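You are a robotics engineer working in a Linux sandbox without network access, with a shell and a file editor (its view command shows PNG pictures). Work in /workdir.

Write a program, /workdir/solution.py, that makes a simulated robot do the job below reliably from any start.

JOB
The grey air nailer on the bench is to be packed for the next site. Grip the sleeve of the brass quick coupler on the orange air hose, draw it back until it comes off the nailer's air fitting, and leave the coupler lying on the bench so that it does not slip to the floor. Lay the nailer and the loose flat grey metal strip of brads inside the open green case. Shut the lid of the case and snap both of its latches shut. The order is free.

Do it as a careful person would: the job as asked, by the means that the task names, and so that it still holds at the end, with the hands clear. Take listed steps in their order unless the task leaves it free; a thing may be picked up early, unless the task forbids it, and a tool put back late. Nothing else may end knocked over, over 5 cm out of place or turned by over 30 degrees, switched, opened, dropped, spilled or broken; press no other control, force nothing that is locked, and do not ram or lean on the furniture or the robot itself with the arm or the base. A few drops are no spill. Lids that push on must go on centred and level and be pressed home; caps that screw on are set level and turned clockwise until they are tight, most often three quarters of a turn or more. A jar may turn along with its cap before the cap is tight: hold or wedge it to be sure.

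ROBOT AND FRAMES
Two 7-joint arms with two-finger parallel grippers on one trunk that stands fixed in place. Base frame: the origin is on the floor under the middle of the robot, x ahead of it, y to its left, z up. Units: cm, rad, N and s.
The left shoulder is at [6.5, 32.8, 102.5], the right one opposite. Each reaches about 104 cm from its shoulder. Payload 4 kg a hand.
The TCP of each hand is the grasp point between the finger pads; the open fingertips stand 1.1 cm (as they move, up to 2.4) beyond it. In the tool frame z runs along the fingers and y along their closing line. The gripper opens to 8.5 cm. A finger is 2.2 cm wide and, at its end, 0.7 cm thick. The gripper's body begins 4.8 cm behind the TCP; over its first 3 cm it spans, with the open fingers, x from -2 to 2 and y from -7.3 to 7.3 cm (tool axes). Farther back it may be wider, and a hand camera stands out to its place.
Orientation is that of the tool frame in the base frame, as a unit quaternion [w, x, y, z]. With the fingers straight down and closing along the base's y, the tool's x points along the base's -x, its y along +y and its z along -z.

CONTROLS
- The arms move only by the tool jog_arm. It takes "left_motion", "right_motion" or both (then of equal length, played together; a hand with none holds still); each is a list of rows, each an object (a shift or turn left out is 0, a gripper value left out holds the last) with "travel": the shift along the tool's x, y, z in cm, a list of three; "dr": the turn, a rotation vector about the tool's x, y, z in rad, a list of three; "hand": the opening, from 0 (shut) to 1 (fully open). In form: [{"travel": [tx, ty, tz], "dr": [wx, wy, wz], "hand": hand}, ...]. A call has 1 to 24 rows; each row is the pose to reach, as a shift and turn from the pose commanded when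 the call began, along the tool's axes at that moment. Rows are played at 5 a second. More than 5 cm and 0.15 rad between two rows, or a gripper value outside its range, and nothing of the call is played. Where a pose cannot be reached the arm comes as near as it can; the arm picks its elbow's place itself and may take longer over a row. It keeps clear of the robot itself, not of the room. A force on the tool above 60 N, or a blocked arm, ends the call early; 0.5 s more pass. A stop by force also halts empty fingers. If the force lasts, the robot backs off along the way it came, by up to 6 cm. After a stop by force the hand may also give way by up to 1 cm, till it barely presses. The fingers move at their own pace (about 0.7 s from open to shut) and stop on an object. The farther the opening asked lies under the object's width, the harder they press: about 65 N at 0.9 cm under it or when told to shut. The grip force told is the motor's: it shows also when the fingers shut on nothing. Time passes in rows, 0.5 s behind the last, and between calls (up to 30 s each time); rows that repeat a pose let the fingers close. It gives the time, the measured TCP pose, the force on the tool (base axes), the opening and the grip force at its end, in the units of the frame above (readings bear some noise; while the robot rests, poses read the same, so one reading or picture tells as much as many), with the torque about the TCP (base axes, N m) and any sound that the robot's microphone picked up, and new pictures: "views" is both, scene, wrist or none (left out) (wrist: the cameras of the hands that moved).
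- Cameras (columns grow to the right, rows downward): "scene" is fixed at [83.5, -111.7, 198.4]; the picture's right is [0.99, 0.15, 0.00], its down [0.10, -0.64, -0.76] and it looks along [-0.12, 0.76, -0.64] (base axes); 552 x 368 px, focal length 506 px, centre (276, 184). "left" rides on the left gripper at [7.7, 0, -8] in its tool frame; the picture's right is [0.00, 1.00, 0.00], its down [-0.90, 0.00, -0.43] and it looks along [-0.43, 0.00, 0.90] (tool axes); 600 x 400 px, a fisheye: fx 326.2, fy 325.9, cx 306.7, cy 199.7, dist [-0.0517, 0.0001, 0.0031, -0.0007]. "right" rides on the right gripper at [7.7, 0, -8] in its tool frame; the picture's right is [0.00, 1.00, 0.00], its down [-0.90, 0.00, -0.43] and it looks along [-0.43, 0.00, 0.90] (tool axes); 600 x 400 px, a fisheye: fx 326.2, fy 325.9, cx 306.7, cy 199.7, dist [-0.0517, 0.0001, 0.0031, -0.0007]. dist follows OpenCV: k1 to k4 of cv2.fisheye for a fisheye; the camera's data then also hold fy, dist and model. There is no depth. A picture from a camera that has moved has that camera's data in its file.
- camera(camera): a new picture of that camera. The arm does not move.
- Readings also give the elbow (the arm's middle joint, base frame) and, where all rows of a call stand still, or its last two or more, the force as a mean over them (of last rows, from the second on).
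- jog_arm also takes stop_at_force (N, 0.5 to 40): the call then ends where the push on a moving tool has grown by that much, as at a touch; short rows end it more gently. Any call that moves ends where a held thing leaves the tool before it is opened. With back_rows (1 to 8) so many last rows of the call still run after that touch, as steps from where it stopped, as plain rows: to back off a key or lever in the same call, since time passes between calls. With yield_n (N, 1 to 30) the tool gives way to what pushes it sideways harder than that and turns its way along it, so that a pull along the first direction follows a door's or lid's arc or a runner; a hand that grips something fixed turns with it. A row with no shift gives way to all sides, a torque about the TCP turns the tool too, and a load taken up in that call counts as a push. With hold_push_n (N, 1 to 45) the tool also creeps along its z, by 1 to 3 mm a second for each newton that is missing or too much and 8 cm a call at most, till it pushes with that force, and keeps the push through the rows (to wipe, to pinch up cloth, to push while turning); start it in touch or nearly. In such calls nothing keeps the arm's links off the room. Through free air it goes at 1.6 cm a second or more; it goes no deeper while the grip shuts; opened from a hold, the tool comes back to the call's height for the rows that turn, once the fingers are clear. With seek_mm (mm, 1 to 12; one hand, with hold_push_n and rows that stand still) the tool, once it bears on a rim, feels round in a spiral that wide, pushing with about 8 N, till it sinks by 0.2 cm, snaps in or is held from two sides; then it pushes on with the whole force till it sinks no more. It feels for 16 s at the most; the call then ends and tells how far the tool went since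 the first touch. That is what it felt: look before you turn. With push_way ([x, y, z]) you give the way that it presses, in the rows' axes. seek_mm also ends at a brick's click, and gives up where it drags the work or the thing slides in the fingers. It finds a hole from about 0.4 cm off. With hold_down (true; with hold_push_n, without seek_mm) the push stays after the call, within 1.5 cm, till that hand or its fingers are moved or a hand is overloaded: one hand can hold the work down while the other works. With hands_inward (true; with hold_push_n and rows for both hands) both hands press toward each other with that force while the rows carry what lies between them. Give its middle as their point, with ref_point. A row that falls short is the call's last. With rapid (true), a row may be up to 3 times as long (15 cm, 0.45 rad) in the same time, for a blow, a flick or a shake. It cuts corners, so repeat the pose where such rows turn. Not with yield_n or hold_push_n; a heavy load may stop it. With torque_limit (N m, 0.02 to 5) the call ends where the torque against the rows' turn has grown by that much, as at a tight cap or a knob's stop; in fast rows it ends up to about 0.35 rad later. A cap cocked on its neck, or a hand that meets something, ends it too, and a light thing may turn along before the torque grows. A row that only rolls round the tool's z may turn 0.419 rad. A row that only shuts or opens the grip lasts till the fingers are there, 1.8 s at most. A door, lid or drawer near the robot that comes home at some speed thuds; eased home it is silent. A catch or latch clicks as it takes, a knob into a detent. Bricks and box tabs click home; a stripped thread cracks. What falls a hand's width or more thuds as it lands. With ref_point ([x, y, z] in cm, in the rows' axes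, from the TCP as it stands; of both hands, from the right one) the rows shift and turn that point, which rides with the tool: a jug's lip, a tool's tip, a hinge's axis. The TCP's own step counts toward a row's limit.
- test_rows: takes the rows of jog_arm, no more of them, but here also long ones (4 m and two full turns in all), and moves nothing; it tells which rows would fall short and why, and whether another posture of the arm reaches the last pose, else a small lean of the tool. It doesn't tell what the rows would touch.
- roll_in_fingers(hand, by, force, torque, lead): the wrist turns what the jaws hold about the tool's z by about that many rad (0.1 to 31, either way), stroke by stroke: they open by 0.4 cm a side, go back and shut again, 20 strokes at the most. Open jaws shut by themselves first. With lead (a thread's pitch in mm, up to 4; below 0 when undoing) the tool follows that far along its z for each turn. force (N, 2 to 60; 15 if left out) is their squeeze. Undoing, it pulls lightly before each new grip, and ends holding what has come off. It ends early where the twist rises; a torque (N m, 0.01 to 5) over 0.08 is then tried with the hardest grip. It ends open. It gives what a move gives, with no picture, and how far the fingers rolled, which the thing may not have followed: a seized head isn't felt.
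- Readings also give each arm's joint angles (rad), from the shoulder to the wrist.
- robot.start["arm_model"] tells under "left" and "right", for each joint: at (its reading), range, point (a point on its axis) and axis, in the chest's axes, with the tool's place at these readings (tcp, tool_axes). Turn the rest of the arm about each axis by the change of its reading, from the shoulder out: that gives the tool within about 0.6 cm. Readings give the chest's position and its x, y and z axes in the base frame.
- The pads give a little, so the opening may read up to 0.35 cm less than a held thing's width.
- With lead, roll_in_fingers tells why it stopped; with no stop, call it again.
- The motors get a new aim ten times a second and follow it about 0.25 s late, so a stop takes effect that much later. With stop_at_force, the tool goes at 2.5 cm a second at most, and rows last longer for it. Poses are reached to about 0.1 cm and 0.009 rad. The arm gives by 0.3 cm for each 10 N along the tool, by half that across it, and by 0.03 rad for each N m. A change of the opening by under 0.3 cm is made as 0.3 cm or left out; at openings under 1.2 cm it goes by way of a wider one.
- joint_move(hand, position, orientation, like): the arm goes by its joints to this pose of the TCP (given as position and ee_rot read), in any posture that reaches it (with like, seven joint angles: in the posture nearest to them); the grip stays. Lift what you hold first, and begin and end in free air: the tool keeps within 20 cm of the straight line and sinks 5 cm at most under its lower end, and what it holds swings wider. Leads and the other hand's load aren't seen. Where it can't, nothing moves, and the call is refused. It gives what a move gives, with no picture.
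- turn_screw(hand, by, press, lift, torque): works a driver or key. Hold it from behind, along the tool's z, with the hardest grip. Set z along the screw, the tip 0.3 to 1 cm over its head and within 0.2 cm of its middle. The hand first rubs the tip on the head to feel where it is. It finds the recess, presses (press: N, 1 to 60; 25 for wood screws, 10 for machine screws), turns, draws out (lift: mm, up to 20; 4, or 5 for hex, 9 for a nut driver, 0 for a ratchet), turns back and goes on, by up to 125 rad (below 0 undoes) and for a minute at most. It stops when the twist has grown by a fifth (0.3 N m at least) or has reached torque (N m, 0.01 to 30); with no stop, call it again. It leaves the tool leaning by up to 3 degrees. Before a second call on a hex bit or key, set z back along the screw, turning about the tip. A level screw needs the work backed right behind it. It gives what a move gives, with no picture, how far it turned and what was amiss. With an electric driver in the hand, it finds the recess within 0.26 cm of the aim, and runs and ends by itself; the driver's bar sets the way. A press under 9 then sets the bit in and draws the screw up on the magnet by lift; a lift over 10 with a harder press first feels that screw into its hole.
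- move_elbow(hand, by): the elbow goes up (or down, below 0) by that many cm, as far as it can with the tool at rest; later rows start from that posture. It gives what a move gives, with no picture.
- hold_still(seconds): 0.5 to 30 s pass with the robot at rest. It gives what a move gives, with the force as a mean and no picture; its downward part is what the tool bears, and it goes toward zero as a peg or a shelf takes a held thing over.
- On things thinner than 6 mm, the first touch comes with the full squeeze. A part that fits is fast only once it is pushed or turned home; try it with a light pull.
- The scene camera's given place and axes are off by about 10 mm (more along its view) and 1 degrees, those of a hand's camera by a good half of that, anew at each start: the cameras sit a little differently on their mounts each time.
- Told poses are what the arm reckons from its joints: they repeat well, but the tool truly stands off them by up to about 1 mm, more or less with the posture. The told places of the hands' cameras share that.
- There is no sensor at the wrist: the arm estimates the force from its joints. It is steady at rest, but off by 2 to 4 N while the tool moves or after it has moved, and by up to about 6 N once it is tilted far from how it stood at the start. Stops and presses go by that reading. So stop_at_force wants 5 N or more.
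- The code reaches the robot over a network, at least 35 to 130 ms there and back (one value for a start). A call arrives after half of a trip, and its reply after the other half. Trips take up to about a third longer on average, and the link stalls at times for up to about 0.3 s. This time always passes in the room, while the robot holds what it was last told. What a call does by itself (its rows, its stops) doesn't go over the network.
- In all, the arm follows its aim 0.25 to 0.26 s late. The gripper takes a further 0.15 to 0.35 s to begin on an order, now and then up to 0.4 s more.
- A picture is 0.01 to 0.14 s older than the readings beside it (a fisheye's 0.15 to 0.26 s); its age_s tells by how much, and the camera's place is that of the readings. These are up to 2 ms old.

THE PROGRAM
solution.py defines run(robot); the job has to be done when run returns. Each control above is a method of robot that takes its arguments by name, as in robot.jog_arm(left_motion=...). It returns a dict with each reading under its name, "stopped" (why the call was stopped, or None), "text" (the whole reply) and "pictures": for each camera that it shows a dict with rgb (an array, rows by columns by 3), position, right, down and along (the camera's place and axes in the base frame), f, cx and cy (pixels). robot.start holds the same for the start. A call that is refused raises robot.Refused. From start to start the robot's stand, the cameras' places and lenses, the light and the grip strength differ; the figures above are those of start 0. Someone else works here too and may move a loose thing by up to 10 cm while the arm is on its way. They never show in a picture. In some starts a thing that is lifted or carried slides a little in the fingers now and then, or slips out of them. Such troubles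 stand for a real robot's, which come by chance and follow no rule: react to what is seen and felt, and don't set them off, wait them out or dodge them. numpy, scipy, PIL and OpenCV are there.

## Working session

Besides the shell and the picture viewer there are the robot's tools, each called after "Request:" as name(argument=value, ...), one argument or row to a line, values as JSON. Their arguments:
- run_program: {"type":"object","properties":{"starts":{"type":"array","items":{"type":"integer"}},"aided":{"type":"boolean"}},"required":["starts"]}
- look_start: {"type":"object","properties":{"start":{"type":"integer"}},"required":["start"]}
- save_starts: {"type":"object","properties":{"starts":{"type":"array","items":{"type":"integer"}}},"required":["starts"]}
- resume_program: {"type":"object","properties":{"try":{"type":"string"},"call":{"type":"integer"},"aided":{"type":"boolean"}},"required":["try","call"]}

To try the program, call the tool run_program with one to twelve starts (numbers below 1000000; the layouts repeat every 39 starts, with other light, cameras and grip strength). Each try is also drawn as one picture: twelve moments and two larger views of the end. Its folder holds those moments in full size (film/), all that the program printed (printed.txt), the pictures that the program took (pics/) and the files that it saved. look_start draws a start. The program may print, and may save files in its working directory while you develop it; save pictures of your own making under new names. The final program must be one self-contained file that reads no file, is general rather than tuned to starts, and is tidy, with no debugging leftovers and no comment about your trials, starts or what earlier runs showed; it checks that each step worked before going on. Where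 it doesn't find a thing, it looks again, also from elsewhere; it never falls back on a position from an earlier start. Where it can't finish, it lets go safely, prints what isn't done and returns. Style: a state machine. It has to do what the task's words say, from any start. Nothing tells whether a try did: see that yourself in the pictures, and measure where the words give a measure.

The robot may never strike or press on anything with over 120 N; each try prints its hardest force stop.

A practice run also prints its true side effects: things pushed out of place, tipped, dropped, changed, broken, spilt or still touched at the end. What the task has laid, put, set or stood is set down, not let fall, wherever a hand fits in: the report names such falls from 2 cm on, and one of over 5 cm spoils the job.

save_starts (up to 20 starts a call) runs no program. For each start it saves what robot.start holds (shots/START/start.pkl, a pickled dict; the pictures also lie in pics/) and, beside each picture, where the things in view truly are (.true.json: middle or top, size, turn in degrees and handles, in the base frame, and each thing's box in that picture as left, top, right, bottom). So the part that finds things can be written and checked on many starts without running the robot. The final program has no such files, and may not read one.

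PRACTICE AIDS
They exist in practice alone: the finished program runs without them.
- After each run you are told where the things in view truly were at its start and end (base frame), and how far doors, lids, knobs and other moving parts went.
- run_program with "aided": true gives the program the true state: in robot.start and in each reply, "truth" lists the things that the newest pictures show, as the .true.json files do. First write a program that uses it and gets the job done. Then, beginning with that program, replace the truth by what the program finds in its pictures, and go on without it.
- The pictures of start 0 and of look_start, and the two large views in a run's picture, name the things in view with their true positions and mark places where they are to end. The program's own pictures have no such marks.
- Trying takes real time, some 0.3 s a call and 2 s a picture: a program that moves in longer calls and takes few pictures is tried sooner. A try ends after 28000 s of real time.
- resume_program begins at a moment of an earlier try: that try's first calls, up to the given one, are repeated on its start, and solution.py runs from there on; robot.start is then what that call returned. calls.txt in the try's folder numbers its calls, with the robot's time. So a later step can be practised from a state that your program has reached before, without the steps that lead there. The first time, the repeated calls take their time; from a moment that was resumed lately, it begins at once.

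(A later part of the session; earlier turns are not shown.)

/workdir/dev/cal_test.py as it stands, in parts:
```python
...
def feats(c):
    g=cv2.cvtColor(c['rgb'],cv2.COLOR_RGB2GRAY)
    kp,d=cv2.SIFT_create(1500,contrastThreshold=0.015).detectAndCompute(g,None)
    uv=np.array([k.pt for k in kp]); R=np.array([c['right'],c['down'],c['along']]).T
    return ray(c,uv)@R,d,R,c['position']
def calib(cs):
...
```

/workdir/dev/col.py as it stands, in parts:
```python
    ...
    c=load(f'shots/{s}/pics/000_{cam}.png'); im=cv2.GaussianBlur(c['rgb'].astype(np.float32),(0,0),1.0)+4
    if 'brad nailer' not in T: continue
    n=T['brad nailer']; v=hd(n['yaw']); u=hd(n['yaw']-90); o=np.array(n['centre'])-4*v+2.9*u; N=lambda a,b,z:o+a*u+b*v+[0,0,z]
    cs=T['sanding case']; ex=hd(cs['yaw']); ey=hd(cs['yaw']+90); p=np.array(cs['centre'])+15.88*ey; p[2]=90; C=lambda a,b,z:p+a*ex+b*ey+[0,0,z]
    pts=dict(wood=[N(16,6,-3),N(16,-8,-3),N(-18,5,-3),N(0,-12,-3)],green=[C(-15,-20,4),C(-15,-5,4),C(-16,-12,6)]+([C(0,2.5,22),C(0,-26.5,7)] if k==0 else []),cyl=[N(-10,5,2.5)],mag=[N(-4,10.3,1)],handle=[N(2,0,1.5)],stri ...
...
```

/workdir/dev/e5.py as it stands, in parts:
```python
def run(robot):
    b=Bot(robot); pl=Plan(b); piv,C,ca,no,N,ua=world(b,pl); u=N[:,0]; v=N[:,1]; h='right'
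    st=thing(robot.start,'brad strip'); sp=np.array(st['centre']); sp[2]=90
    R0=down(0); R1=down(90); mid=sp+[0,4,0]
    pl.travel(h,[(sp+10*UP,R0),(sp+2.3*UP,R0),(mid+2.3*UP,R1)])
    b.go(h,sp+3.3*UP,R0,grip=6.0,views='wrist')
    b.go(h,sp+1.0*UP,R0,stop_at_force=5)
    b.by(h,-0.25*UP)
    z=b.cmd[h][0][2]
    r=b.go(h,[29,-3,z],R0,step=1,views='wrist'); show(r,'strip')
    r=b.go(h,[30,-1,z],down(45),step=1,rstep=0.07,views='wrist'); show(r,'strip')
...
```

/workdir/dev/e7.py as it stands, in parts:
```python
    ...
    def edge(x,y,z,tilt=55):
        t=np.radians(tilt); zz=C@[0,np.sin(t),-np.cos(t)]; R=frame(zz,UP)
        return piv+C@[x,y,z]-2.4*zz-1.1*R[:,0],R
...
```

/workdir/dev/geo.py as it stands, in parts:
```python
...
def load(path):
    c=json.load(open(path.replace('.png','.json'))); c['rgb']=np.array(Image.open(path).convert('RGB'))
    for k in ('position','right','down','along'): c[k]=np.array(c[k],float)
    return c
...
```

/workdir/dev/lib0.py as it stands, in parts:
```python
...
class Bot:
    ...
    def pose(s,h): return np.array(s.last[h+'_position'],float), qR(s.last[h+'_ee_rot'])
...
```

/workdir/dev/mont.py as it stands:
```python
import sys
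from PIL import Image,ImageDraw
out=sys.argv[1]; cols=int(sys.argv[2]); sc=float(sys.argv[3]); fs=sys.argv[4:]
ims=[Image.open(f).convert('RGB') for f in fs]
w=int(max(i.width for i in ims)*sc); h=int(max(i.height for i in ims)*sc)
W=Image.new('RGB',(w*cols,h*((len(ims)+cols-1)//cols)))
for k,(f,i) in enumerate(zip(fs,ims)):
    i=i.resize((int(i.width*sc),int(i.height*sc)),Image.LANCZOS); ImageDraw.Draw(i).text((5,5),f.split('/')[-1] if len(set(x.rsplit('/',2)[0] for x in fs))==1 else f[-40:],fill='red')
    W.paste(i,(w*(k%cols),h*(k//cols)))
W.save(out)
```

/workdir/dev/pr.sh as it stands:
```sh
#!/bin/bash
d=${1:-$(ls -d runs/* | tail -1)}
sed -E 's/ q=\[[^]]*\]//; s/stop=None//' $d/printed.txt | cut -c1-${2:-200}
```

View /workdir/view/m.png

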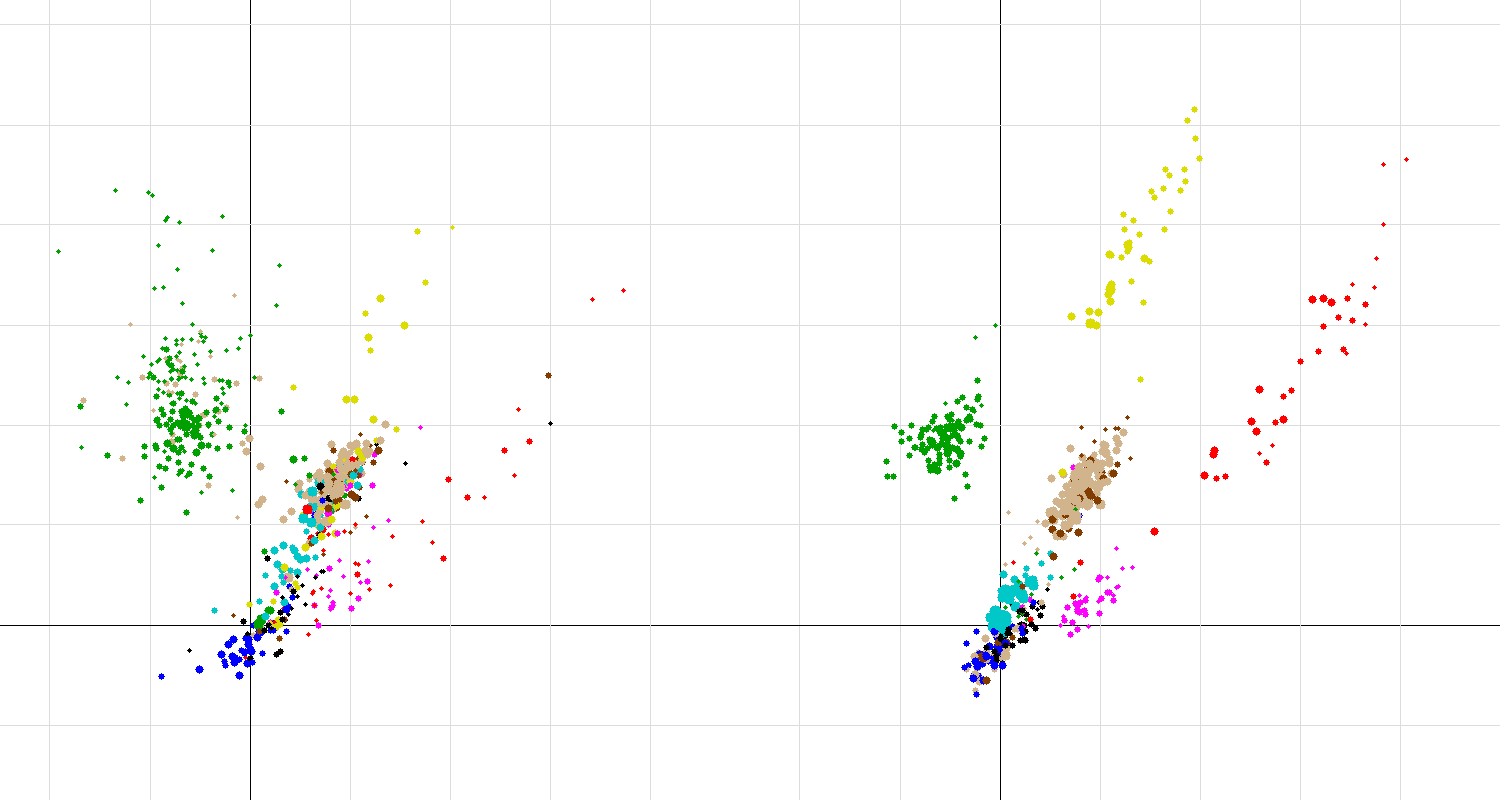

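```bash
mkdir -p /workdir/dev/src; cd /workdir; cat > dev/src/00_head.py <<'EOF'
"""Packs the air nailer and its strip of brads into the green case, and latches the case.

Lengths are in cm, forces in N, and angles in degrees unless they belong to a joint.
"""
import itertools

import cv2
import numpy as np
from numpy.linalg import norm
from scipy.spatial import ConvexHull
from scipy.spatial.transform import Rotation

X, Y, UP = np.eye(3)


# ---------------------------------------------------------------- geometry

def unit(v):
    return v / norm(v, axis=-1, keepdims=True)


def level(v):
    """The horizontal direction of a vector."""
    return unit(np.array([v[0], v[1], 0.0]))


def rotation(vector):
    return Rotation.from_rotvec(vector).as_matrix()


def turn(axis, angle):
    return rotation(np.radians(angle) * axis)


def axes(z, x):
    """Axes with z as given and x as near to the given one as it can be."""
    z = unit(z)
    x = unit(x - z * (x @ z))
    return np.column_stack([x, np.cross(z, x), z])


class Pose:
    """A frame: its origin p and its axes, the columns of R."""

    def __init__(self, p=(0, 0, 0), R=np.eye(3)):
        self.p, self.R = np.array(p, float), R
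        self.x, self.y, self.z = R.T

    def __matmul__(self, other):
        return Pose(self.at(other.p), self.R @ other.R)

    def __add__(self, shift):
        return Pose(self.p + shift, self.R)

    def inverse(self):
        return Pose(-self.p @ self.R, self.R.T)

    def at(self, points):
        return self.p + np.asarray(points) @ self.R.T

    def local(self, points):
        return (points - self.p) @ self.R

    def back(self, distance):
        return self + -distance * self.z

    def twist_to(self, other):
        return Rotation.from_matrix(self.R.T @ other.R).as_rotvec()

    def steps_to(self, other, stride=4.0, twist=0.13):
        """Evenly spaced poses on the straight way to another pose."""
        shift, spin = other.p - self.p, self.twist_to(other)
        count = max(1, int(np.ceil(max(norm(shift) / stride, norm(spin) / twist))))
        return [Pose(self.p + shift * k / count, self.R @ rotation(spin * k / count))
                for k in range(1, count + 1)]


class Solid:
    """A convex body, with points strung along its edges."""

    def __init__(self, corners, spacing=0.7):
        hull = ConvexHull(corners)
        self.corners, self.normals, self.offsets = hull.points, hull.equations[:, :3], hull.equations[:, 3]
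        beads = []
        for i, (face, neighbours) in enumerate(zip(hull.simplices, hull.neighbors)):
            for k, j in enumerate(neighbours):
                if j > i and self.normals[i] @ self.normals[j] < 0.9999:
                    a, b = hull.points[np.delete(face, k)]
                    count = max(1, round(norm(b - a) / spacing))
                    beads += [(a + (b - a) * (n + 0.5) / count, unit(b - a), (i, j)) for n in range(count)]
        self.beads, self.tangents, self.faces = map(np.array, zip(*beads))

    def outline(self, eye):
        """The edge points that bound the body as seen from eye, and the way out at each."""
        facing = (self.normals @ eye + self.offsets > 0)[self.faces]
        rim = facing[:, 0] != facing[:, 1]
        outward = unit(np.cross(self.tangents[rim], self.beads[rim] - eye))
        side = np.einsum('ij,ikj->i', outward, self.normals[self.faces[rim]])
        return self.beads[rim], outward * np.sign(side)[:, None]

    def crossed(self, eye, rays):
        """Which of these rays from eye go through the body."""
        slope = rays @ self.normals.T
        reach = -(self.normals @ eye + self.offsets) / np.where(slope == 0, 1e-9, slope)
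        leave = np.where(slope >= 0, reach, np.inf).min(1)
        return (np.where(slope < 0, reach, -np.inf).max(1) < leave) & (leave > 0)

    def distance(self, points):
        """A lower bound of the distance to the body, negative inside."""
        return (points @ self.normals.T + self.offsets).max(-1)


def box(xs, ys, zs, radius=0.0):
    """The corners of a box, whose upright edges may be rounded."""
    arc = [(radius * (1 - np.cos(a)), radius * (1 - np.sin(a))) for a in np.radians([0, 30, 60, 90])]
    return np.array([(x + sx * dx, y + sy * dy, z) for x, sx in zip(xs, (1, -1))
                     for y, sy in zip(ys, (1, -1)) for z in zs for dx, dy in arc])


def lathe(origin, axis, profile):
    """The corners of a round body about a level axis, from (place along it, radius) pairs."""
    ring = np.array([turn(axis, a) @ UP for a in range(0, 360, 20)])
    return np.vstack([np.add(origin, place * axis) + radius * ring for place, radius in profile])


class Shape:
    """A thing's look: convex bodies of one colour."""

    def __init__(self, colour, *bodies, spacing=0.7):
        self.colour, self.solids = colour, [Solid(body, spacing) for body in bodies]

    def outline(self, eye):
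        points, outward = map(np.vstack, zip(*(solid.outline(eye) for solid in self.solids)))
        beside = points + 0.2 * outward - eye
        free = ~np.any([solid.crossed(eye, beside) for solid in self.solids], axis=0)
        return points[free], outward[free]

    def distance(self, points):
        return np.min([solid.distance(points) for solid in self.solids], axis=0)


EOF
cat > dev/src/10_models.py <<'EOF'
# ---------------------------------------------------------------- the things

# The case: origin on the bench under the middle of the hinge, x along the hinge, y to the back.
CASE_HALF_WIDTH, CASE_FRONT, CASE_BACK, CASE_FLOOR, CASE_RIM = 18.0, -26.5, -0.3, 0.4, 8.5
LID_OPEN, LID_TOP, HINGE_HEIGHT = 100.0, 9.7, 8.6
LATCH_PIVOTS = ((-10.8, -27.0, 5.5), (10.8, -27.0, 5.5))


def lid_frame(angle):
    return Pose(HINGE_HEIGHT * UP, turn(X, -angle))


def case_shape(lid_angle):
    plan = (-CASE_HALF_WIDTH, CASE_HALF_WIDTH), (CASE_FRONT, CASE_BACK)
    lid = lid_frame(lid_angle).at(box(*plan, (0, LID_TOP - HINGE_HEIGHT), 1.0))
    return Shape('green', box(*plan, (0, CASE_RIM), 1.0), lid, spacing=1.0)


OPEN_CASE, SHUT_CASE = case_shape(LID_OPEN), case_shape(0)

# The nailer: origin in the middle of the handle, x to the air fitting, y to the nose.
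NAILER_LIES, HANDLE_WIDTH = 3.0, 3.6
NAILER = Shape('grey',
               lathe((-10, 0, 0), Y, [(-5, 1.2), (-4.5, 2.3), (-3.2, 3), (6.2, 3), (7.5, 2.3), (8, 1.2)]),
               lathe((0, 0, 0), X, [(-7.2, 1.8), (5.3, 1.8)]),
               box((5.2, 6.4), (-2, 11.5), (-3, 3)),
               box((-9, 5), (8.2, 12.4), (-1, 1)),
               box((-10.8, -9.2), (8, 13), (-0.8, 0.8)),
               box((-6.8, -4.2), (2.7, 3.9), (-0.6, 0.6)))

# The strip: origin under its middle, x along it.
STRIP_LENGTH, STRIP_WIDTH = 10.0, 3.2
STRIP = Shape('grey', box((-STRIP_LENGTH / 2, STRIP_LENGTH / 2), (-STRIP_WIDTH / 2, STRIP_WIDTH / 2), (0, 0.18)),
              spacing=0.4)


def finger_reach(opening):
    """How far the fingertips stand beyond the TCP."""
    return float(np.interp(opening, (3, 4, 6, 8.5), (2.4, 2.27, 1.9, 1.1)))


EOF
cat > dev/src/20_vision.py <<'EOF'
# ---------------------------------------------------------------- seeing

ON_BENCH = (10, 10, 0, 0, 0, 0.5)
AT_ANY_HEIGHT = (10, 10, 10, 0, 0, 0.5)
ANYHOW = (10, 10, 10, 0.3, 0.3, 0.5)
MOUNT_SPREAD = (0.7, 0.7, 0.7, 0.012, 0.012, 0.012)


def ramp(value, zero, one):
    return np.clip((value - zero) / (one - zero), 0, 1)


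class View:
    """A picture as maps of colour shares, with the camera that took it."""

    def __init__(self, picture, mount=Pose(), hand=None, opening=0.0):
        self.lens, self.f = picture, picture['f']
        self.told = Pose(picture['position'], np.column_stack([picture[k] for k in ('right', 'down', 'along')]))
        self.camera = self.told
        rgb = np.asarray(picture['rgb'], np.float32)
        red, green, blue = np.log(cv2.GaussianBlur(rgb, (0, 0), 0.8) + 4).transpose(2, 0, 1)
        warm, yellow = red - green, green - blue
        leafy = yellow - 1.7 * warm
        woody = (np.abs(leafy) < 0.15) & (yellow > 0.15)
        wood = np.median(yellow[woody]) if woody.mean() > 0.03 else 0.27
        self.maps = {'green': ramp(leafy, 0.1, 0.4) * ramp(warm, 0.12, 0.04),
                     'grey': ramp(yellow, wood - 0.03, wood - 0.19),
                     'brass': ramp(yellow, wood + 0.1, wood + 0.3) * ramp(warm, 0.02, 0.1) * ramp(leafy, -0.05, 0.1)}
        hidden = np.zeros(rgb.shape[:2], np.uint8)
        if hand is not None:
            for side in (-1, 1):
                pad, tip = side * opening / 2, finger_reach(opening)
                for part in (box((-1.3, 1.3), (pad, pad + side * 1.4), (-3, tip)),
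                             box((-2, 2), (pad, side * 7.3), (-5, tip - 4.2)),
                             box((-2, 2), (0, side * 7.3), (-7, -6))):
                    hull = cv2.convexHull(self.project(hand.at(part)).astype(np.int32))
                    cv2.fillConvexPoly(hidden, hull, 1)
            hidden = cv2.dilate(hidden, np.ones((25, 25), np.uint8))
        for colour, share in self.maps.items():
            self.maps[colour] = np.where(hidden, np.nan, share).astype(np.float32)
        self.camera = self.told @ mount

    def project(self, points):
        lens, seen = self.lens, self.camera.local(points)
        aside = np.maximum(norm(seen[..., :2], axis=-1), 1e-9)
        angle = np.arctan2(aside, seen[..., 2])
        if lens.get('model') == 'fisheye':
            angle = np.minimum(angle, 1.6)
            radius = angle * np.polyval([*lens['dist'][::-1], 1], angle ** 2)
        else:
            radius = np.tan(np.minimum(angle, 1.4))
        scale = (radius / aside)[..., None] * (self.f, lens.get('fy', self.f))
        return (seen[..., :2] * scale + (lens['cx'] - 0.5, lens['cy'] - 0.5)).astype(np.float32)

    def sample(self, colour, points):
        """The colour's share at a 2-d array of points; NaN where they are out of sight."""
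        return cv2.remap(self.maps[colour], self.project(points), None, cv2.INTER_LINEAR,
                         borderValue=float('nan'))

    def edge_gaps(self, shape, pose, stride):
        """Looks across the shape's outline for the colour's edge.

        Gives the outline's points, pixels per cm across it, the edge's offset in pixels and its contrast.
        """
        points, outward = shape.outline(pose.local(self.camera.p))
        points, outward = pose.at(points), outward @ pose.R.T
        pixel = norm(points - self.camera.p, axis=1, keepdims=True) / self.f
        steps = stride * np.arange(-9, 10)
        profile = self.sample(shape.colour, points[:, None] + steps[:, None] * (outward * pixel)[:, None])
        seen = ~np.isnan(profile[:, 6:13]).any(1)
        drop = sum(profile[seen, 3 - k:16 - k] - profile[seen, 3 + k:16 + k] for k in (1, 2, 3)) / 3
        drop, steps = np.nan_to_num(drop), steps[3:-3]
        best = np.argmax(drop - 0.02 * np.abs(steps / stride), axis=1)
        contrast = drop[np.arange(len(drop)), best]
        peak = np.maximum(drop - 0.6 * contrast[:, None], 1e-6) * (np.abs(np.arange(13) - best[:, None]) <= 3)
        return points[seen], (outward / pixel)[seen], peak @ steps / peak.sum(1), contrast


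def fit(views, shapes, poses, spread, strides=(3, 3, 2, 2, 1, 1, 1), calibrate=False):
    """Moves the shapes till their outlines lie on the edges in the views, and gives their poses.

    spread tells how freely they shift and turn. With calibrate, the camera moves on its mount too.
    """
    poses = list(poses)
    freedom = np.concatenate([spread] * len(poses) + [np.multiply(MOUNT_SPREAD, calibrate)])
    moved = np.zeros(len(freedom))
    for stride in strides:
        stiffness, pull = np.eye(len(freedom)), -moved
        for view, k in itertools.product(views, range(len(poses))):
            points, slope, gap, contrast = view.edge_gaps(shapes[k], poses[k], stride)
            camera = view.camera
            rows = np.zeros((len(points), len(freedom)))
            rows[:, 6 * k:6 * k + 6] = np.hstack([slope, np.cross(points - poses[k].p, slope)])
            rows[:, -6:] = -np.hstack([slope @ camera.R, np.cross(points - camera.p, slope) @ camera.R])
            rows *= freedom
            weight = 0.2 * ramp(contrast, 0.2, 0.6) / (1 + (gap / (0.8 * stride ** 2)) ** 2) / stride ** 2
            stiffness += rows.T @ (rows * weight[:, None])
            pull = pull + rows.T @ (weight * gap)
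        step = np.linalg.solve(stiffness, pull)
        moved += step
        *changes, mount = [Pose(d[:3], rotation(d[3:])) for d in (step * freedom).reshape(-1, 6)]
        poses = [Pose(pose.p + change.p, change.R @ pose.R) for pose, change in zip(poses, changes)]
        for view in views:
            view.camera = view.camera @ mount
    return poses


def agreement(views, shape, pose, slack=2.0):
    """The share of the outline in sight that the views bear out."""
    gap, contrast = np.hstack([view.edge_gaps(shape, pose, 1)[2:] for view in views])
    return np.sum((np.abs(gap) < slack) & (contrast > 0.3)) / max(len(gap), 40)


EOF
cat > dev/vt.py <<'EOF'
import glob,json,sys,time
exec(''.join(open(f).read() for f in sorted(glob.glob('/workdir/dev/src/[012]*.py'))))
from PIL import Image
np.set_printoptions(precision=2,suppress=True,linewidth=200)
def pic(path):
    c=json.load(open(path.replace('.png','.json'))); c['rgb']=np.array(Image.open(path).convert('RGB'))
    for k in ('position','right','down','along'): c[k]=np.array(c[k],float)
    return c
CAM=Pose((7.7,0,-8),np.column_stack([(0,1,0),unit(np.array([-.9026,0,-.4307])),unit(np.array([-.4307,0,.9026]))]))
def view(path,mount=Pose(),opening=8.5):
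    c=pic(path); hand=None
    if c.get('model')=='fisheye':
        hand=Pose(c['position'],np.column_stack([c[k] for k in ('right','down','along')]))@CAM.inverse()
    v=View(c,mount,hand,opening); v.path=path; return v
def yaw(p): return np.degrees(np.arctan2(p.x[1],p.x[0]))
def tcase(t):
    R=turn(UP,t['yaw']); return Pose(np.array([*t['centre'][:2],90])+15.88*R[:,1],R)
def tnailer(t):
    R=turn(UP,t['yaw']-90); return Pose(np.array(t['centre'])-4*R[:,1]+2.9*R[:,0],R)
def tstrip(t): return Pose([*t['centre'][:2],t['centre'][2]-0.1],turn(UP,t['yaw']))
def truth(s):
    T={t['name']:t for t in json.load(open(f'/workdir/shots/{s}/pics/000_scene.true.json'))['things']}
    return tcase(T['sanding case']),tnailer(T['brad nailer']),(tstrip(T['brad strip']) if 'brad strip' in T else None)
def draw(v,items,sc=2,mode='rgb'):
    im=v.lens['rgb'].copy() if mode=='rgb' else np.repeat((np.nan_to_num(v.maps[mode],nan=0.3)*255).astype(np.uint8)[...,None],3,2)
    if mode=='rgb': im[np.isnan(v.maps['grey'])]//=2
    im=cv2.resize(im,None,fx=sc,fy=sc,interpolation=cv2.INTER_CUBIC)
    for sh,po in items:
        P,sl,gap,con=v.edge_gaps(sh,po,1)
        for uv,g,c in zip(v.project(P),gap,con):
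            cv2.circle(im,tuple(((uv+.5)*sc).astype(int)),1,(0,255,0) if abs(g)<1 and c>.3 else (255,0,0) if c>.3 and g>0 else (0,90,255) if c>.3 else (255,255,0),-1)
    return im
def sheet(ims,cols,out='/workdir/view/m.png'):
    h=max(i.shape[0] for i in ims); w=max(i.shape[1] for i in ims); W=np.zeros((h*((len(ims)+cols-1)//cols),w*cols,3),np.uint8)
    for k,i in enumerate(ims): W[h*(k//cols):h*(k//cols)+i.shape[0],w*(k%cols):w*(k%cols)+i.shape[1]]=i
    Image.fromarray(W).save(out)
def mnt(v):
    m=v.told.inverse()@v.camera; return np.r_[m.p,np.degrees(Rotation.from_matrix(m.R).as_rotvec())]
EOF
cat > dev/t1.py <<'EOF'
exec(open('/workdir/dev/vt.py').read())
C,N,S=truth(1)
V=[view(f'runs/003_start1/pics/{n}_right.png') for n in ('000','001','002','003','008','010','011','012','015')]
t=time.time()
for k in range(2):
    c,n=fit(V,[OPEN_CASE,NAILER],[C,N],AT_ANY_HEIGHT,calibrate=True)
    print(time.time()-t,mnt(V[0]),c.p-C.p,yaw(c)-yaw(C),n.p-N.p,yaw(n)-yaw(N),agreement(V,OPEN_CASE,c),agreement(V,NAILER,n))
s,=fit(V[:4],[STRIP],[S],AT_ANY_HEIGHT); print(s.p-S.p,yaw(s)-yaw(S))
sheet([draw(v,[(OPEN_CASE,c),(NAILER,n),(STRIP,s)],1.5) for v in (V[0],V[1],V[2],V[3],V[4],V[8])],2)
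EOF
python3 dev/t1.py
```

```text
0.1338491439819336 [ 0.37  1.07 -0.73 -0.03  0.47  0.02] [ 0.23 -0.14  0.09] -0.06932247003467751 [ 0.12 -0.25  0.12] 0.10764288535132494 0.8153034300791556 0.6197802197802198
0.28159403800964355 [ 0.37  1.09 -0.75 -0.02  0.46  0.03] [ 0.23 -0.15  0.1 ] -0.07581073103351343 [ 0.13 -0.26  0.14] 0.11163485903041703 0.8113456464379947 0.6208791208791209
[ 0.13 -0.09  0.07] -0.2932291963343374
```

View /workdir/view/m.png

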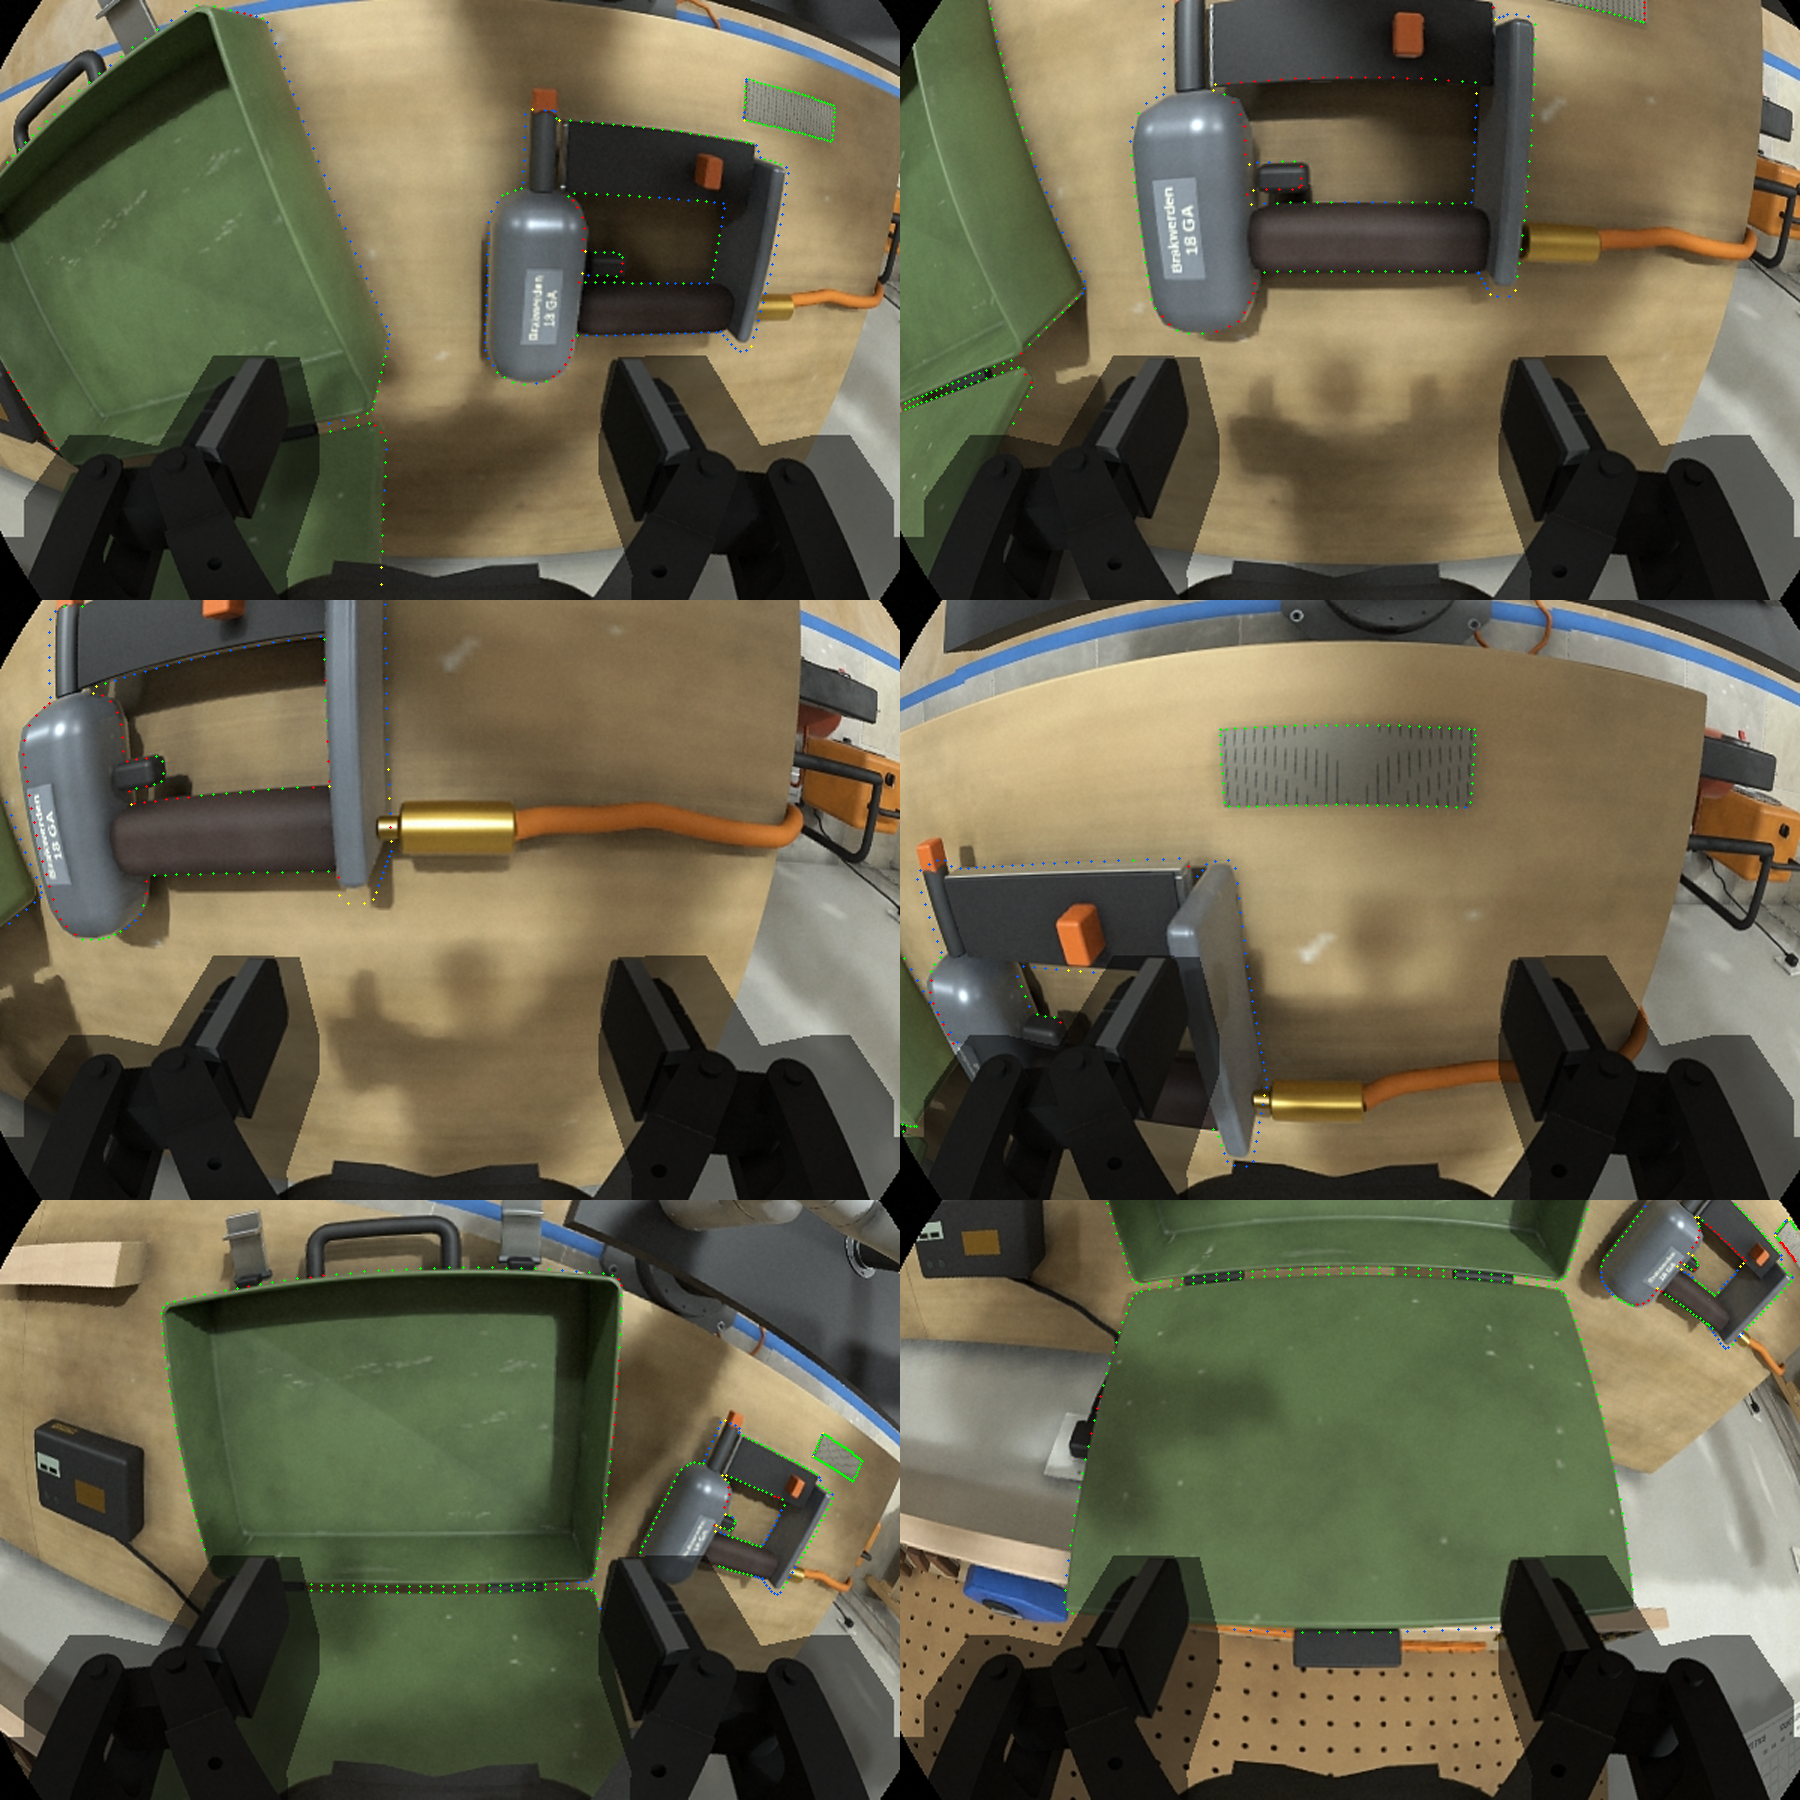

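```bash
cd /workdir; P=runs/004_start1/pics; python3 dev/mont.py view/m.png 3 1.0 $P/006_right.png $P/013_left.png $P/023_left.png $P/027_left.png $P/030_left.png $P/031_right.png $P/033_right.png $P/036_right.png $P/038_right.png; dev/pr.sh runs/004_start1 170 | grep -E "^\[(1[2-9]|2[0-9]|3[0-4])\]|heard" 
```

```text
[12]  t=27.4 left p=[44.37, -7.63, 93.86] F=[-0.1, -8.9, 0.4] T=[0.37, 0.03, 0.09] w=2.17 g=56.0 
[13]  t=28.2 left p=[44.33, -7.42, 93.86] F=[-1.1, -13.1, -0.3] T=[0.28, -0.06, 0.03] w=2.17 g=55.7 
[14]  t=28.9 left p=[44.3, -7.2, 93.86] F=[1.2, -15.1, -0.1] T=[0.12, 0.06, -0.07] w=2.17 g=55.2 
[15]  t=29.7 left p=[44.25, -7.0, 93.86] F=[1.4, -19.5, -0.3] T=[0.31, -0.02, 0.07] w=2.17 g=55.5 
[16]  t=30.4 left p=[44.23, -6.8, 93.89] F=[0.9, -23.2, 0.1] T=[0.5, -0.15, 0.2] w=2.17 g=55.1 
[17]  t=31.4 left p=[44.23, -6.59, 93.88] F=[-0.2, -26.0, -0.5] T=[0.4, -0.24, 0.2] w=2.17 g=55.4 
[18]  t=32.1 left p=[44.53, -4.75, 93.81] F=[0.7, 0.0, 0.5] T=[0.2, 0.05, -0.13] w=2.17 g=55.7 
     >> ['heard: pop']
[19]  t=32.9 left p=[44.48, -2.73, 93.82] F=[0.4, -0.7, 1.0] T=[0.21, 0.06, -0.06] w=2.17 g=55.8 
[20]  t=34.4 left p=[44.5, -2.73, 93.81] F=[0.5, -0.3, 0.8] T=[0.15, 0.04, -0.06] w=2.17 g=55.5 
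[20]  t=34.4 right p=[44.49, -19.54, 93.04] F=[0.1, 1.5, -1.2] T=[0.03, 0.21, -0.12] w=3.6 g=54.1 
[21]  t=36.0 left p=[44.5, -2.83, 92.62] F=[0.9, 0.0, 0.5] T=[-0.07, 0.18, 0.09] w=2.17 g=56.1 stop=stopped in row 1 (left hand): the force on the tool changed by as much
[22]  t=37.3 left p=[44.48, -2.78, 92.56] F=[0.3, -0.3, 0.0] T=[0.04, 0.0, 0.14] w=4.53 g=0.2 
[23]  t=38.6 left p=[44.45, 0.42, 104.21] F=[0.8, 0.3, 0.0] T=[-0.03, 0.07, -0.09] w=4.53 g=0.0 
[24]  t=44.2 left p=[44.44, 0.39, 104.18] F=[0.8, 0.4, 0.0] T=[-0.01, 0.07, -0.05] w=4.5 g=0.0 
[24]  t=44.2 right p=[44.46, -19.52, 92.95] F=[-1.1, -1.5, -0.5] T=[0.33, -0.42, -0.21] w=3.6 g=54.7 
[26]  t=45.0 right p=[44.48, -19.51, 94.83] F=[-0.1, 1.3, -14.3] T=[0.28, -0.27, -0.17] w=3.6 g=53.9 
[27]  t=46.5 right p=[44.47, -19.56, 95.08] F=[0.3, 1.3, -12.5] T=[0.28, -0.24, -0.16] w=3.6 g=54.3 
[28]  t=47.7 right p=[44.45, -19.5, 105.15] F=[-0.5, 0.8, -12.9] T=[0.43, -0.37, -0.24] w=3.56 g=53.9 
[29]  t=51.0 right p=[45.25, -56.46, 104.39] F=[0.1, 0.2, -10.9] T=[0.5, -0.13, -0.13] w=3.6 g=54.3 
[30]  t=52.5 right p=[45.33, -56.37, 95.87] F=[0.9, 2.6, -2.5] T=[-0.53, -0.26, -0.01] w=3.6 g=54.2 
[31]  t=53.9 right p=[45.24, -56.5, 94.75] F=[-1.8, 0.8, -12.0] T=[0.42, -0.31, -0.21] w=3.56 g=54.8 stop=stopped in row 1 (right hand): the force on the tool changed by 
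[32]  t=55.6 right p=[45.34, -56.52, 94.91] F=[-0.8, 0.1, -1.4] T=[0.12, -0.17, -0.14] w=6.51 g=0.1 
[33]  t=57.0 right p=[45.24, -56.48, 109.91] F=[-0.6, -0.4, -2.4] T=[0.05, -0.15, -0.19] w=6.51 g=0.0 
```

View /workdir/view/m.png

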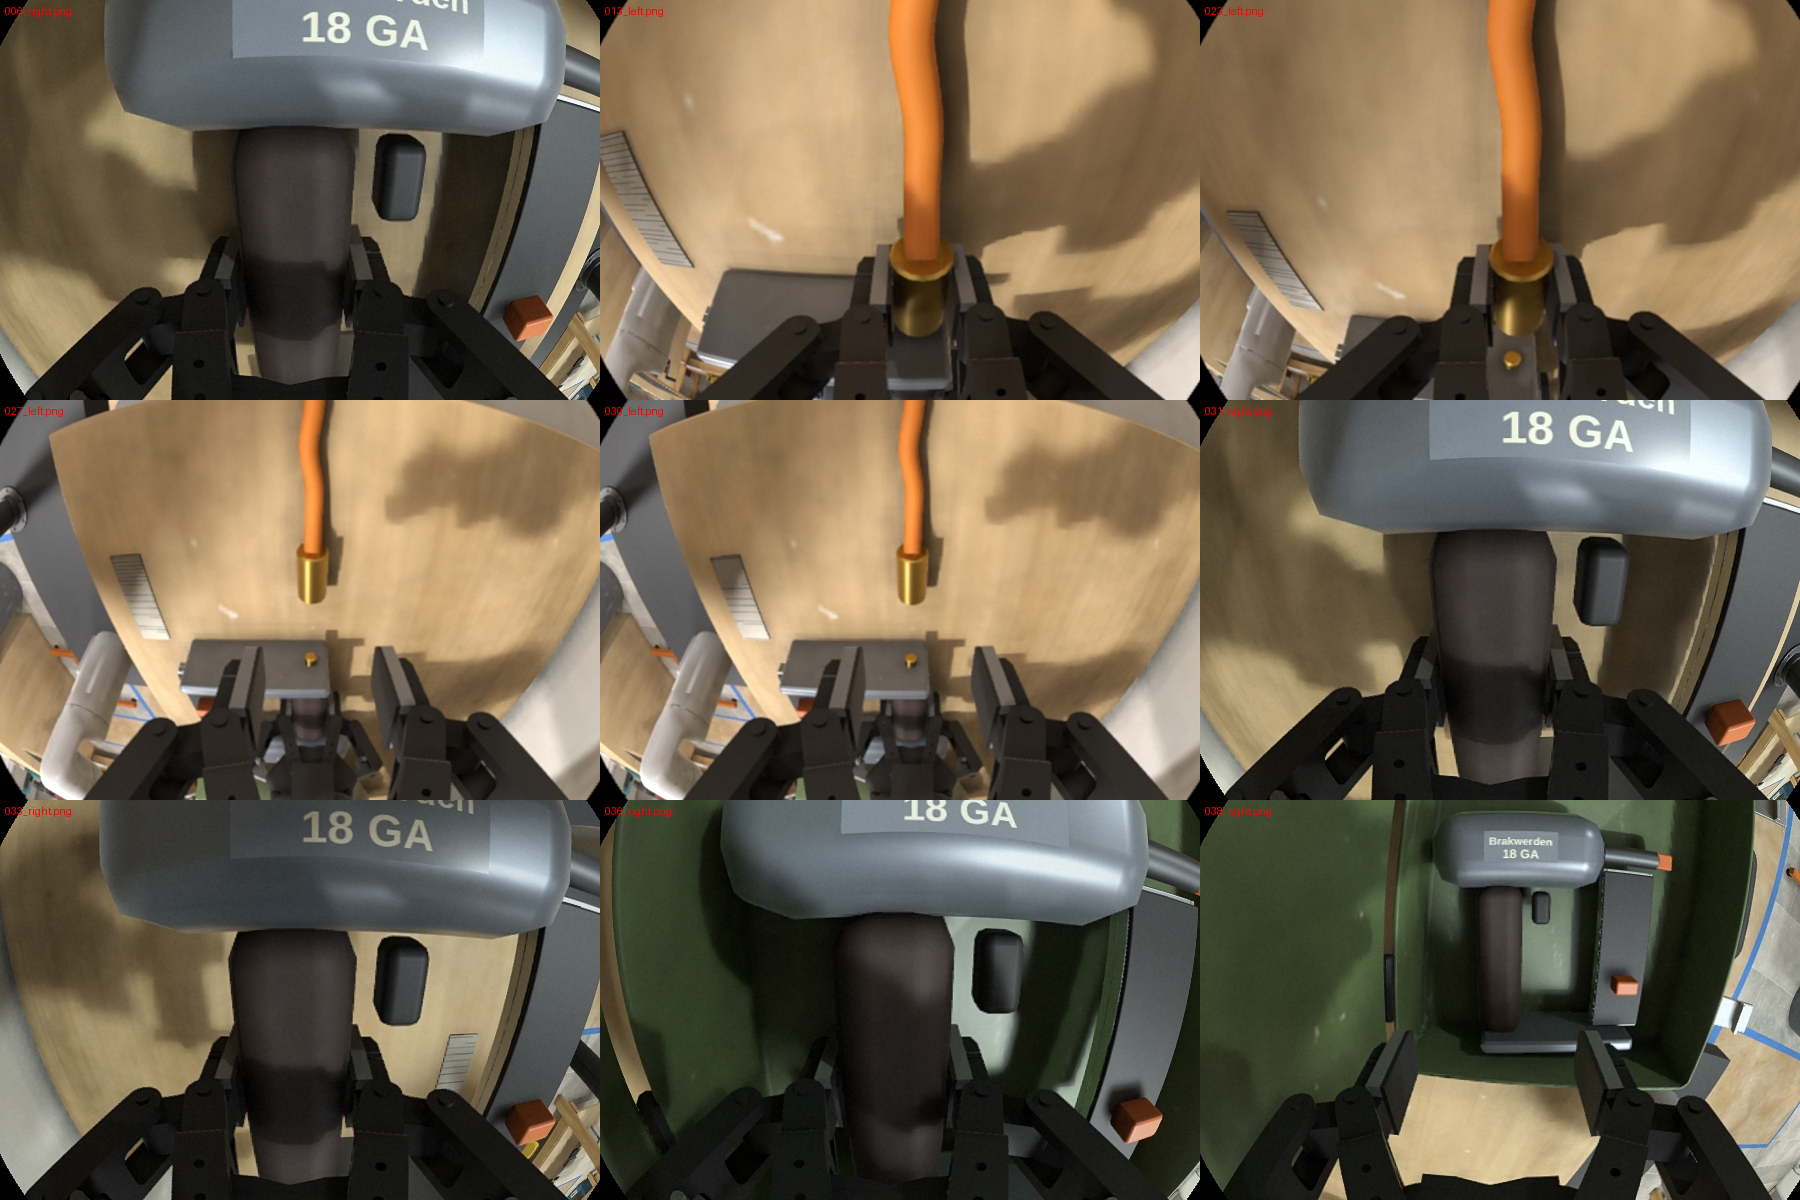

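```bash
cd /workdir; cat > dev/t2.py <<'EOF'
exec(open('/workdir/dev/vt.py').read())
from scipy.optimize import least_squares
C,N,S=truth(1)
V=[view(f'runs/003_start1/pics/{n}_right.png') for n in ('000','001','002','003','008','010','011','012','015')]
V+=[view(f'runs/004_start1/pics/{n}_right.png',opening=6.5) for n in ('003','004')]
def rbox(xs,ys,zs,r):
    pts=[]
    for sx,x in zip((1,-1),xs):
        for sy,y in zip((1,-1),ys):
            for sz,z in zip((1,-1),zs):
                c=np.array([x+sx*r,y+sy*r,z+sz*r]); s=-np.array([sx,sy,sz])
                for d in ((1,0,0),(0,1,0),(0,0,1),(1,1,0),(1,0,1),(0,1,1),(1,1,1)): pts.append(c+r*unit(np.array(d,float))*s)
    return np.array(pts)
parts=[[-13,-7,-5,8,-3,3,2.2],[-7.2,5.4,-1.8,1.8,-1.8,1.8,1.2],[5.2,6.2,-1.9,11.5,-3,3,.4],[-9,5,8.2,12.3,-1,1,.15],[-10.6,-9.4,8,13,-.6,.6,.4],[-6.8,-4.2,2.7,3.9,-.6,.6,.3]]
case=[[-18,18,-26.5,-.3,0,8.5,.5],[-18,18,-26.5,-.3,0,1.1,.3]]
mk=lambda P:Shape('grey',*[rbox(p[0:2],p[2:4],p[4:6],p[6]) for p in P])
mkc=lambda P:Shape('green',rbox(P[0][0:2],P[0][2:4],P[0][4:6],P[0][6]),lid_frame(100).at(rbox(P[1][0:2],P[1][2:4],P[1][4:6],P[1][6])),spacing=1.0)
def cost(sh,po):
    g,c=np.hstack([v.edge_gaps(sh,po,1)[2:] for v in V]); ok=c>.3
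    return np.mean(np.log1p((g[ok]/1.0)**2))
for it in range(3):
    fit(V,[mkc(case),mk(parts)],[C,N],(0,)*6,calibrate=True); print(mnt(V[0]))
    for P,m,po in ((parts,mk,N),(case,mkc,C)):
        best=cost(m(P),po)
        for p in P:
            for k in range(7):
                for d in (.1,-.1):
                    for _ in range(6):
                        p[k]+=d
                        c=cost(m(P),po) if p[6]>0.05 and 2*p[6]<min(p[1]-p[0],p[3]-p[2],p[5]-p[4])+.01 else 9
                        if c<best-3e-3: best=c
                        else: p[k]-=d; break
        print(best,agreement(V,m(P),po)); print(np.array(P))
c,n=fit(V,[mkc(case),mk(parts)],[C,N],AT_ANY_HEIGHT,calibrate=True)
print(mnt(V[0]),c.p-C.p,yaw(c)-yaw(C),n.p-N.p,yaw(n)-yaw(N))
sheet([draw(v,[(mkc(case),c),(mk(parts),n)],1.5) for v in (V[0],V[1],V[3],V[10])],2)
EOF
time python3 dev/t2.py
```

```text
[ 0.26  0.9  -0.58  0.03  0.74  0.04]
0.7498156452061189 0.7975174553917765
[[-13.    -7.    -4.8    8.1   -2.9    3.1    2.2 ]
 [ -7.2    5.4   -1.6    1.7   -1.8    1.8    1.2 ]
 [  5.     6.1   -1.4   11.5   -3.     3.1    0.4 ]
 [ -8.8    4.9    8.2   12.4   -0.4    1.2    0.15]
 [-10.6   -9.3    8.1   12.9   -0.6    0.7    0.4 ]
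 [ -6.9   -4.1    2.7    3.9   -0.6    0.6    0.3 ]]
0.718121313922912 0.8374836173001311
[[-18.   18.2 -26.4  -0.2  -0.1   8.6   0.5]
 [-17.9  18.1 -26.2  -0.2   0.    1.2   0.3]]
[ 0.24  0.89 -0.62  0.    0.75  0.01]
0.7341326826607666 0.804839968774395
[[-13.    -7.    -4.8    8.1   -2.9    3.1    2.2 ]
 [ -7.2    5.4   -1.6    1.7   -1.8    1.8    1.2 ]
 [  4.9    6.1   -1.4   11.5   -3.     3.1    0.4 ]
 [ -8.8    4.9    8.2   12.4   -0.4    1.2    0.15]
 [-10.6   -9.3    8.1   12.9   -0.6    0.7    0.4 ]
 [ -7.    -4.1    2.7    3.9   -0.6    0.6    0.3 ]]
0.7043581348675255 0.8324607329842932
[[-18.   18.2 -26.4  -0.2  -0.1   8.6   0.5]
 [-17.9  18.1 -26.2  -0.2   0.    1.2   0.3]]
[ 0.23  0.89 -0.62  0.    0.76  0.01]
0.7282326911457025 0.8064263322884012
[[-13.    -7.    -4.8    8.1   -2.9    3.1    2.2 ]
 [ -7.2    5.4   -1.6    1.7   -1.8    1.8    1.2 ]
 [  4.9    6.1   -1.4   11.5   -2.9    3.1    0.4 ]
 [ -8.8    4.9    8.2   12.4   -0.4    1.2    0.15]
 [-10.7   -9.3    8.1   12.9   -0.6    0.7    0.4 ]
 [ -7.    -4.1    2.7    3.9   -0.6    0.6    0.3 ]]
0.7047775831305152 0.831151832460733
[[-18.   18.2 -26.4  -0.2  -0.1   8.6   0.5]
 [-17.9  18.1 -26.2  -0.2   0.    1.2   0.3]]
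[ 0.27  0.95 -0.8   0.01  0.66  0.07] [-0.07 -0.06  0.19] -0.06063202224609654 [-0.04 -0.01  0.18] 0.007439418641340012
real	0m19.442s
user	0m19.340s
sys	0m0.160s
```

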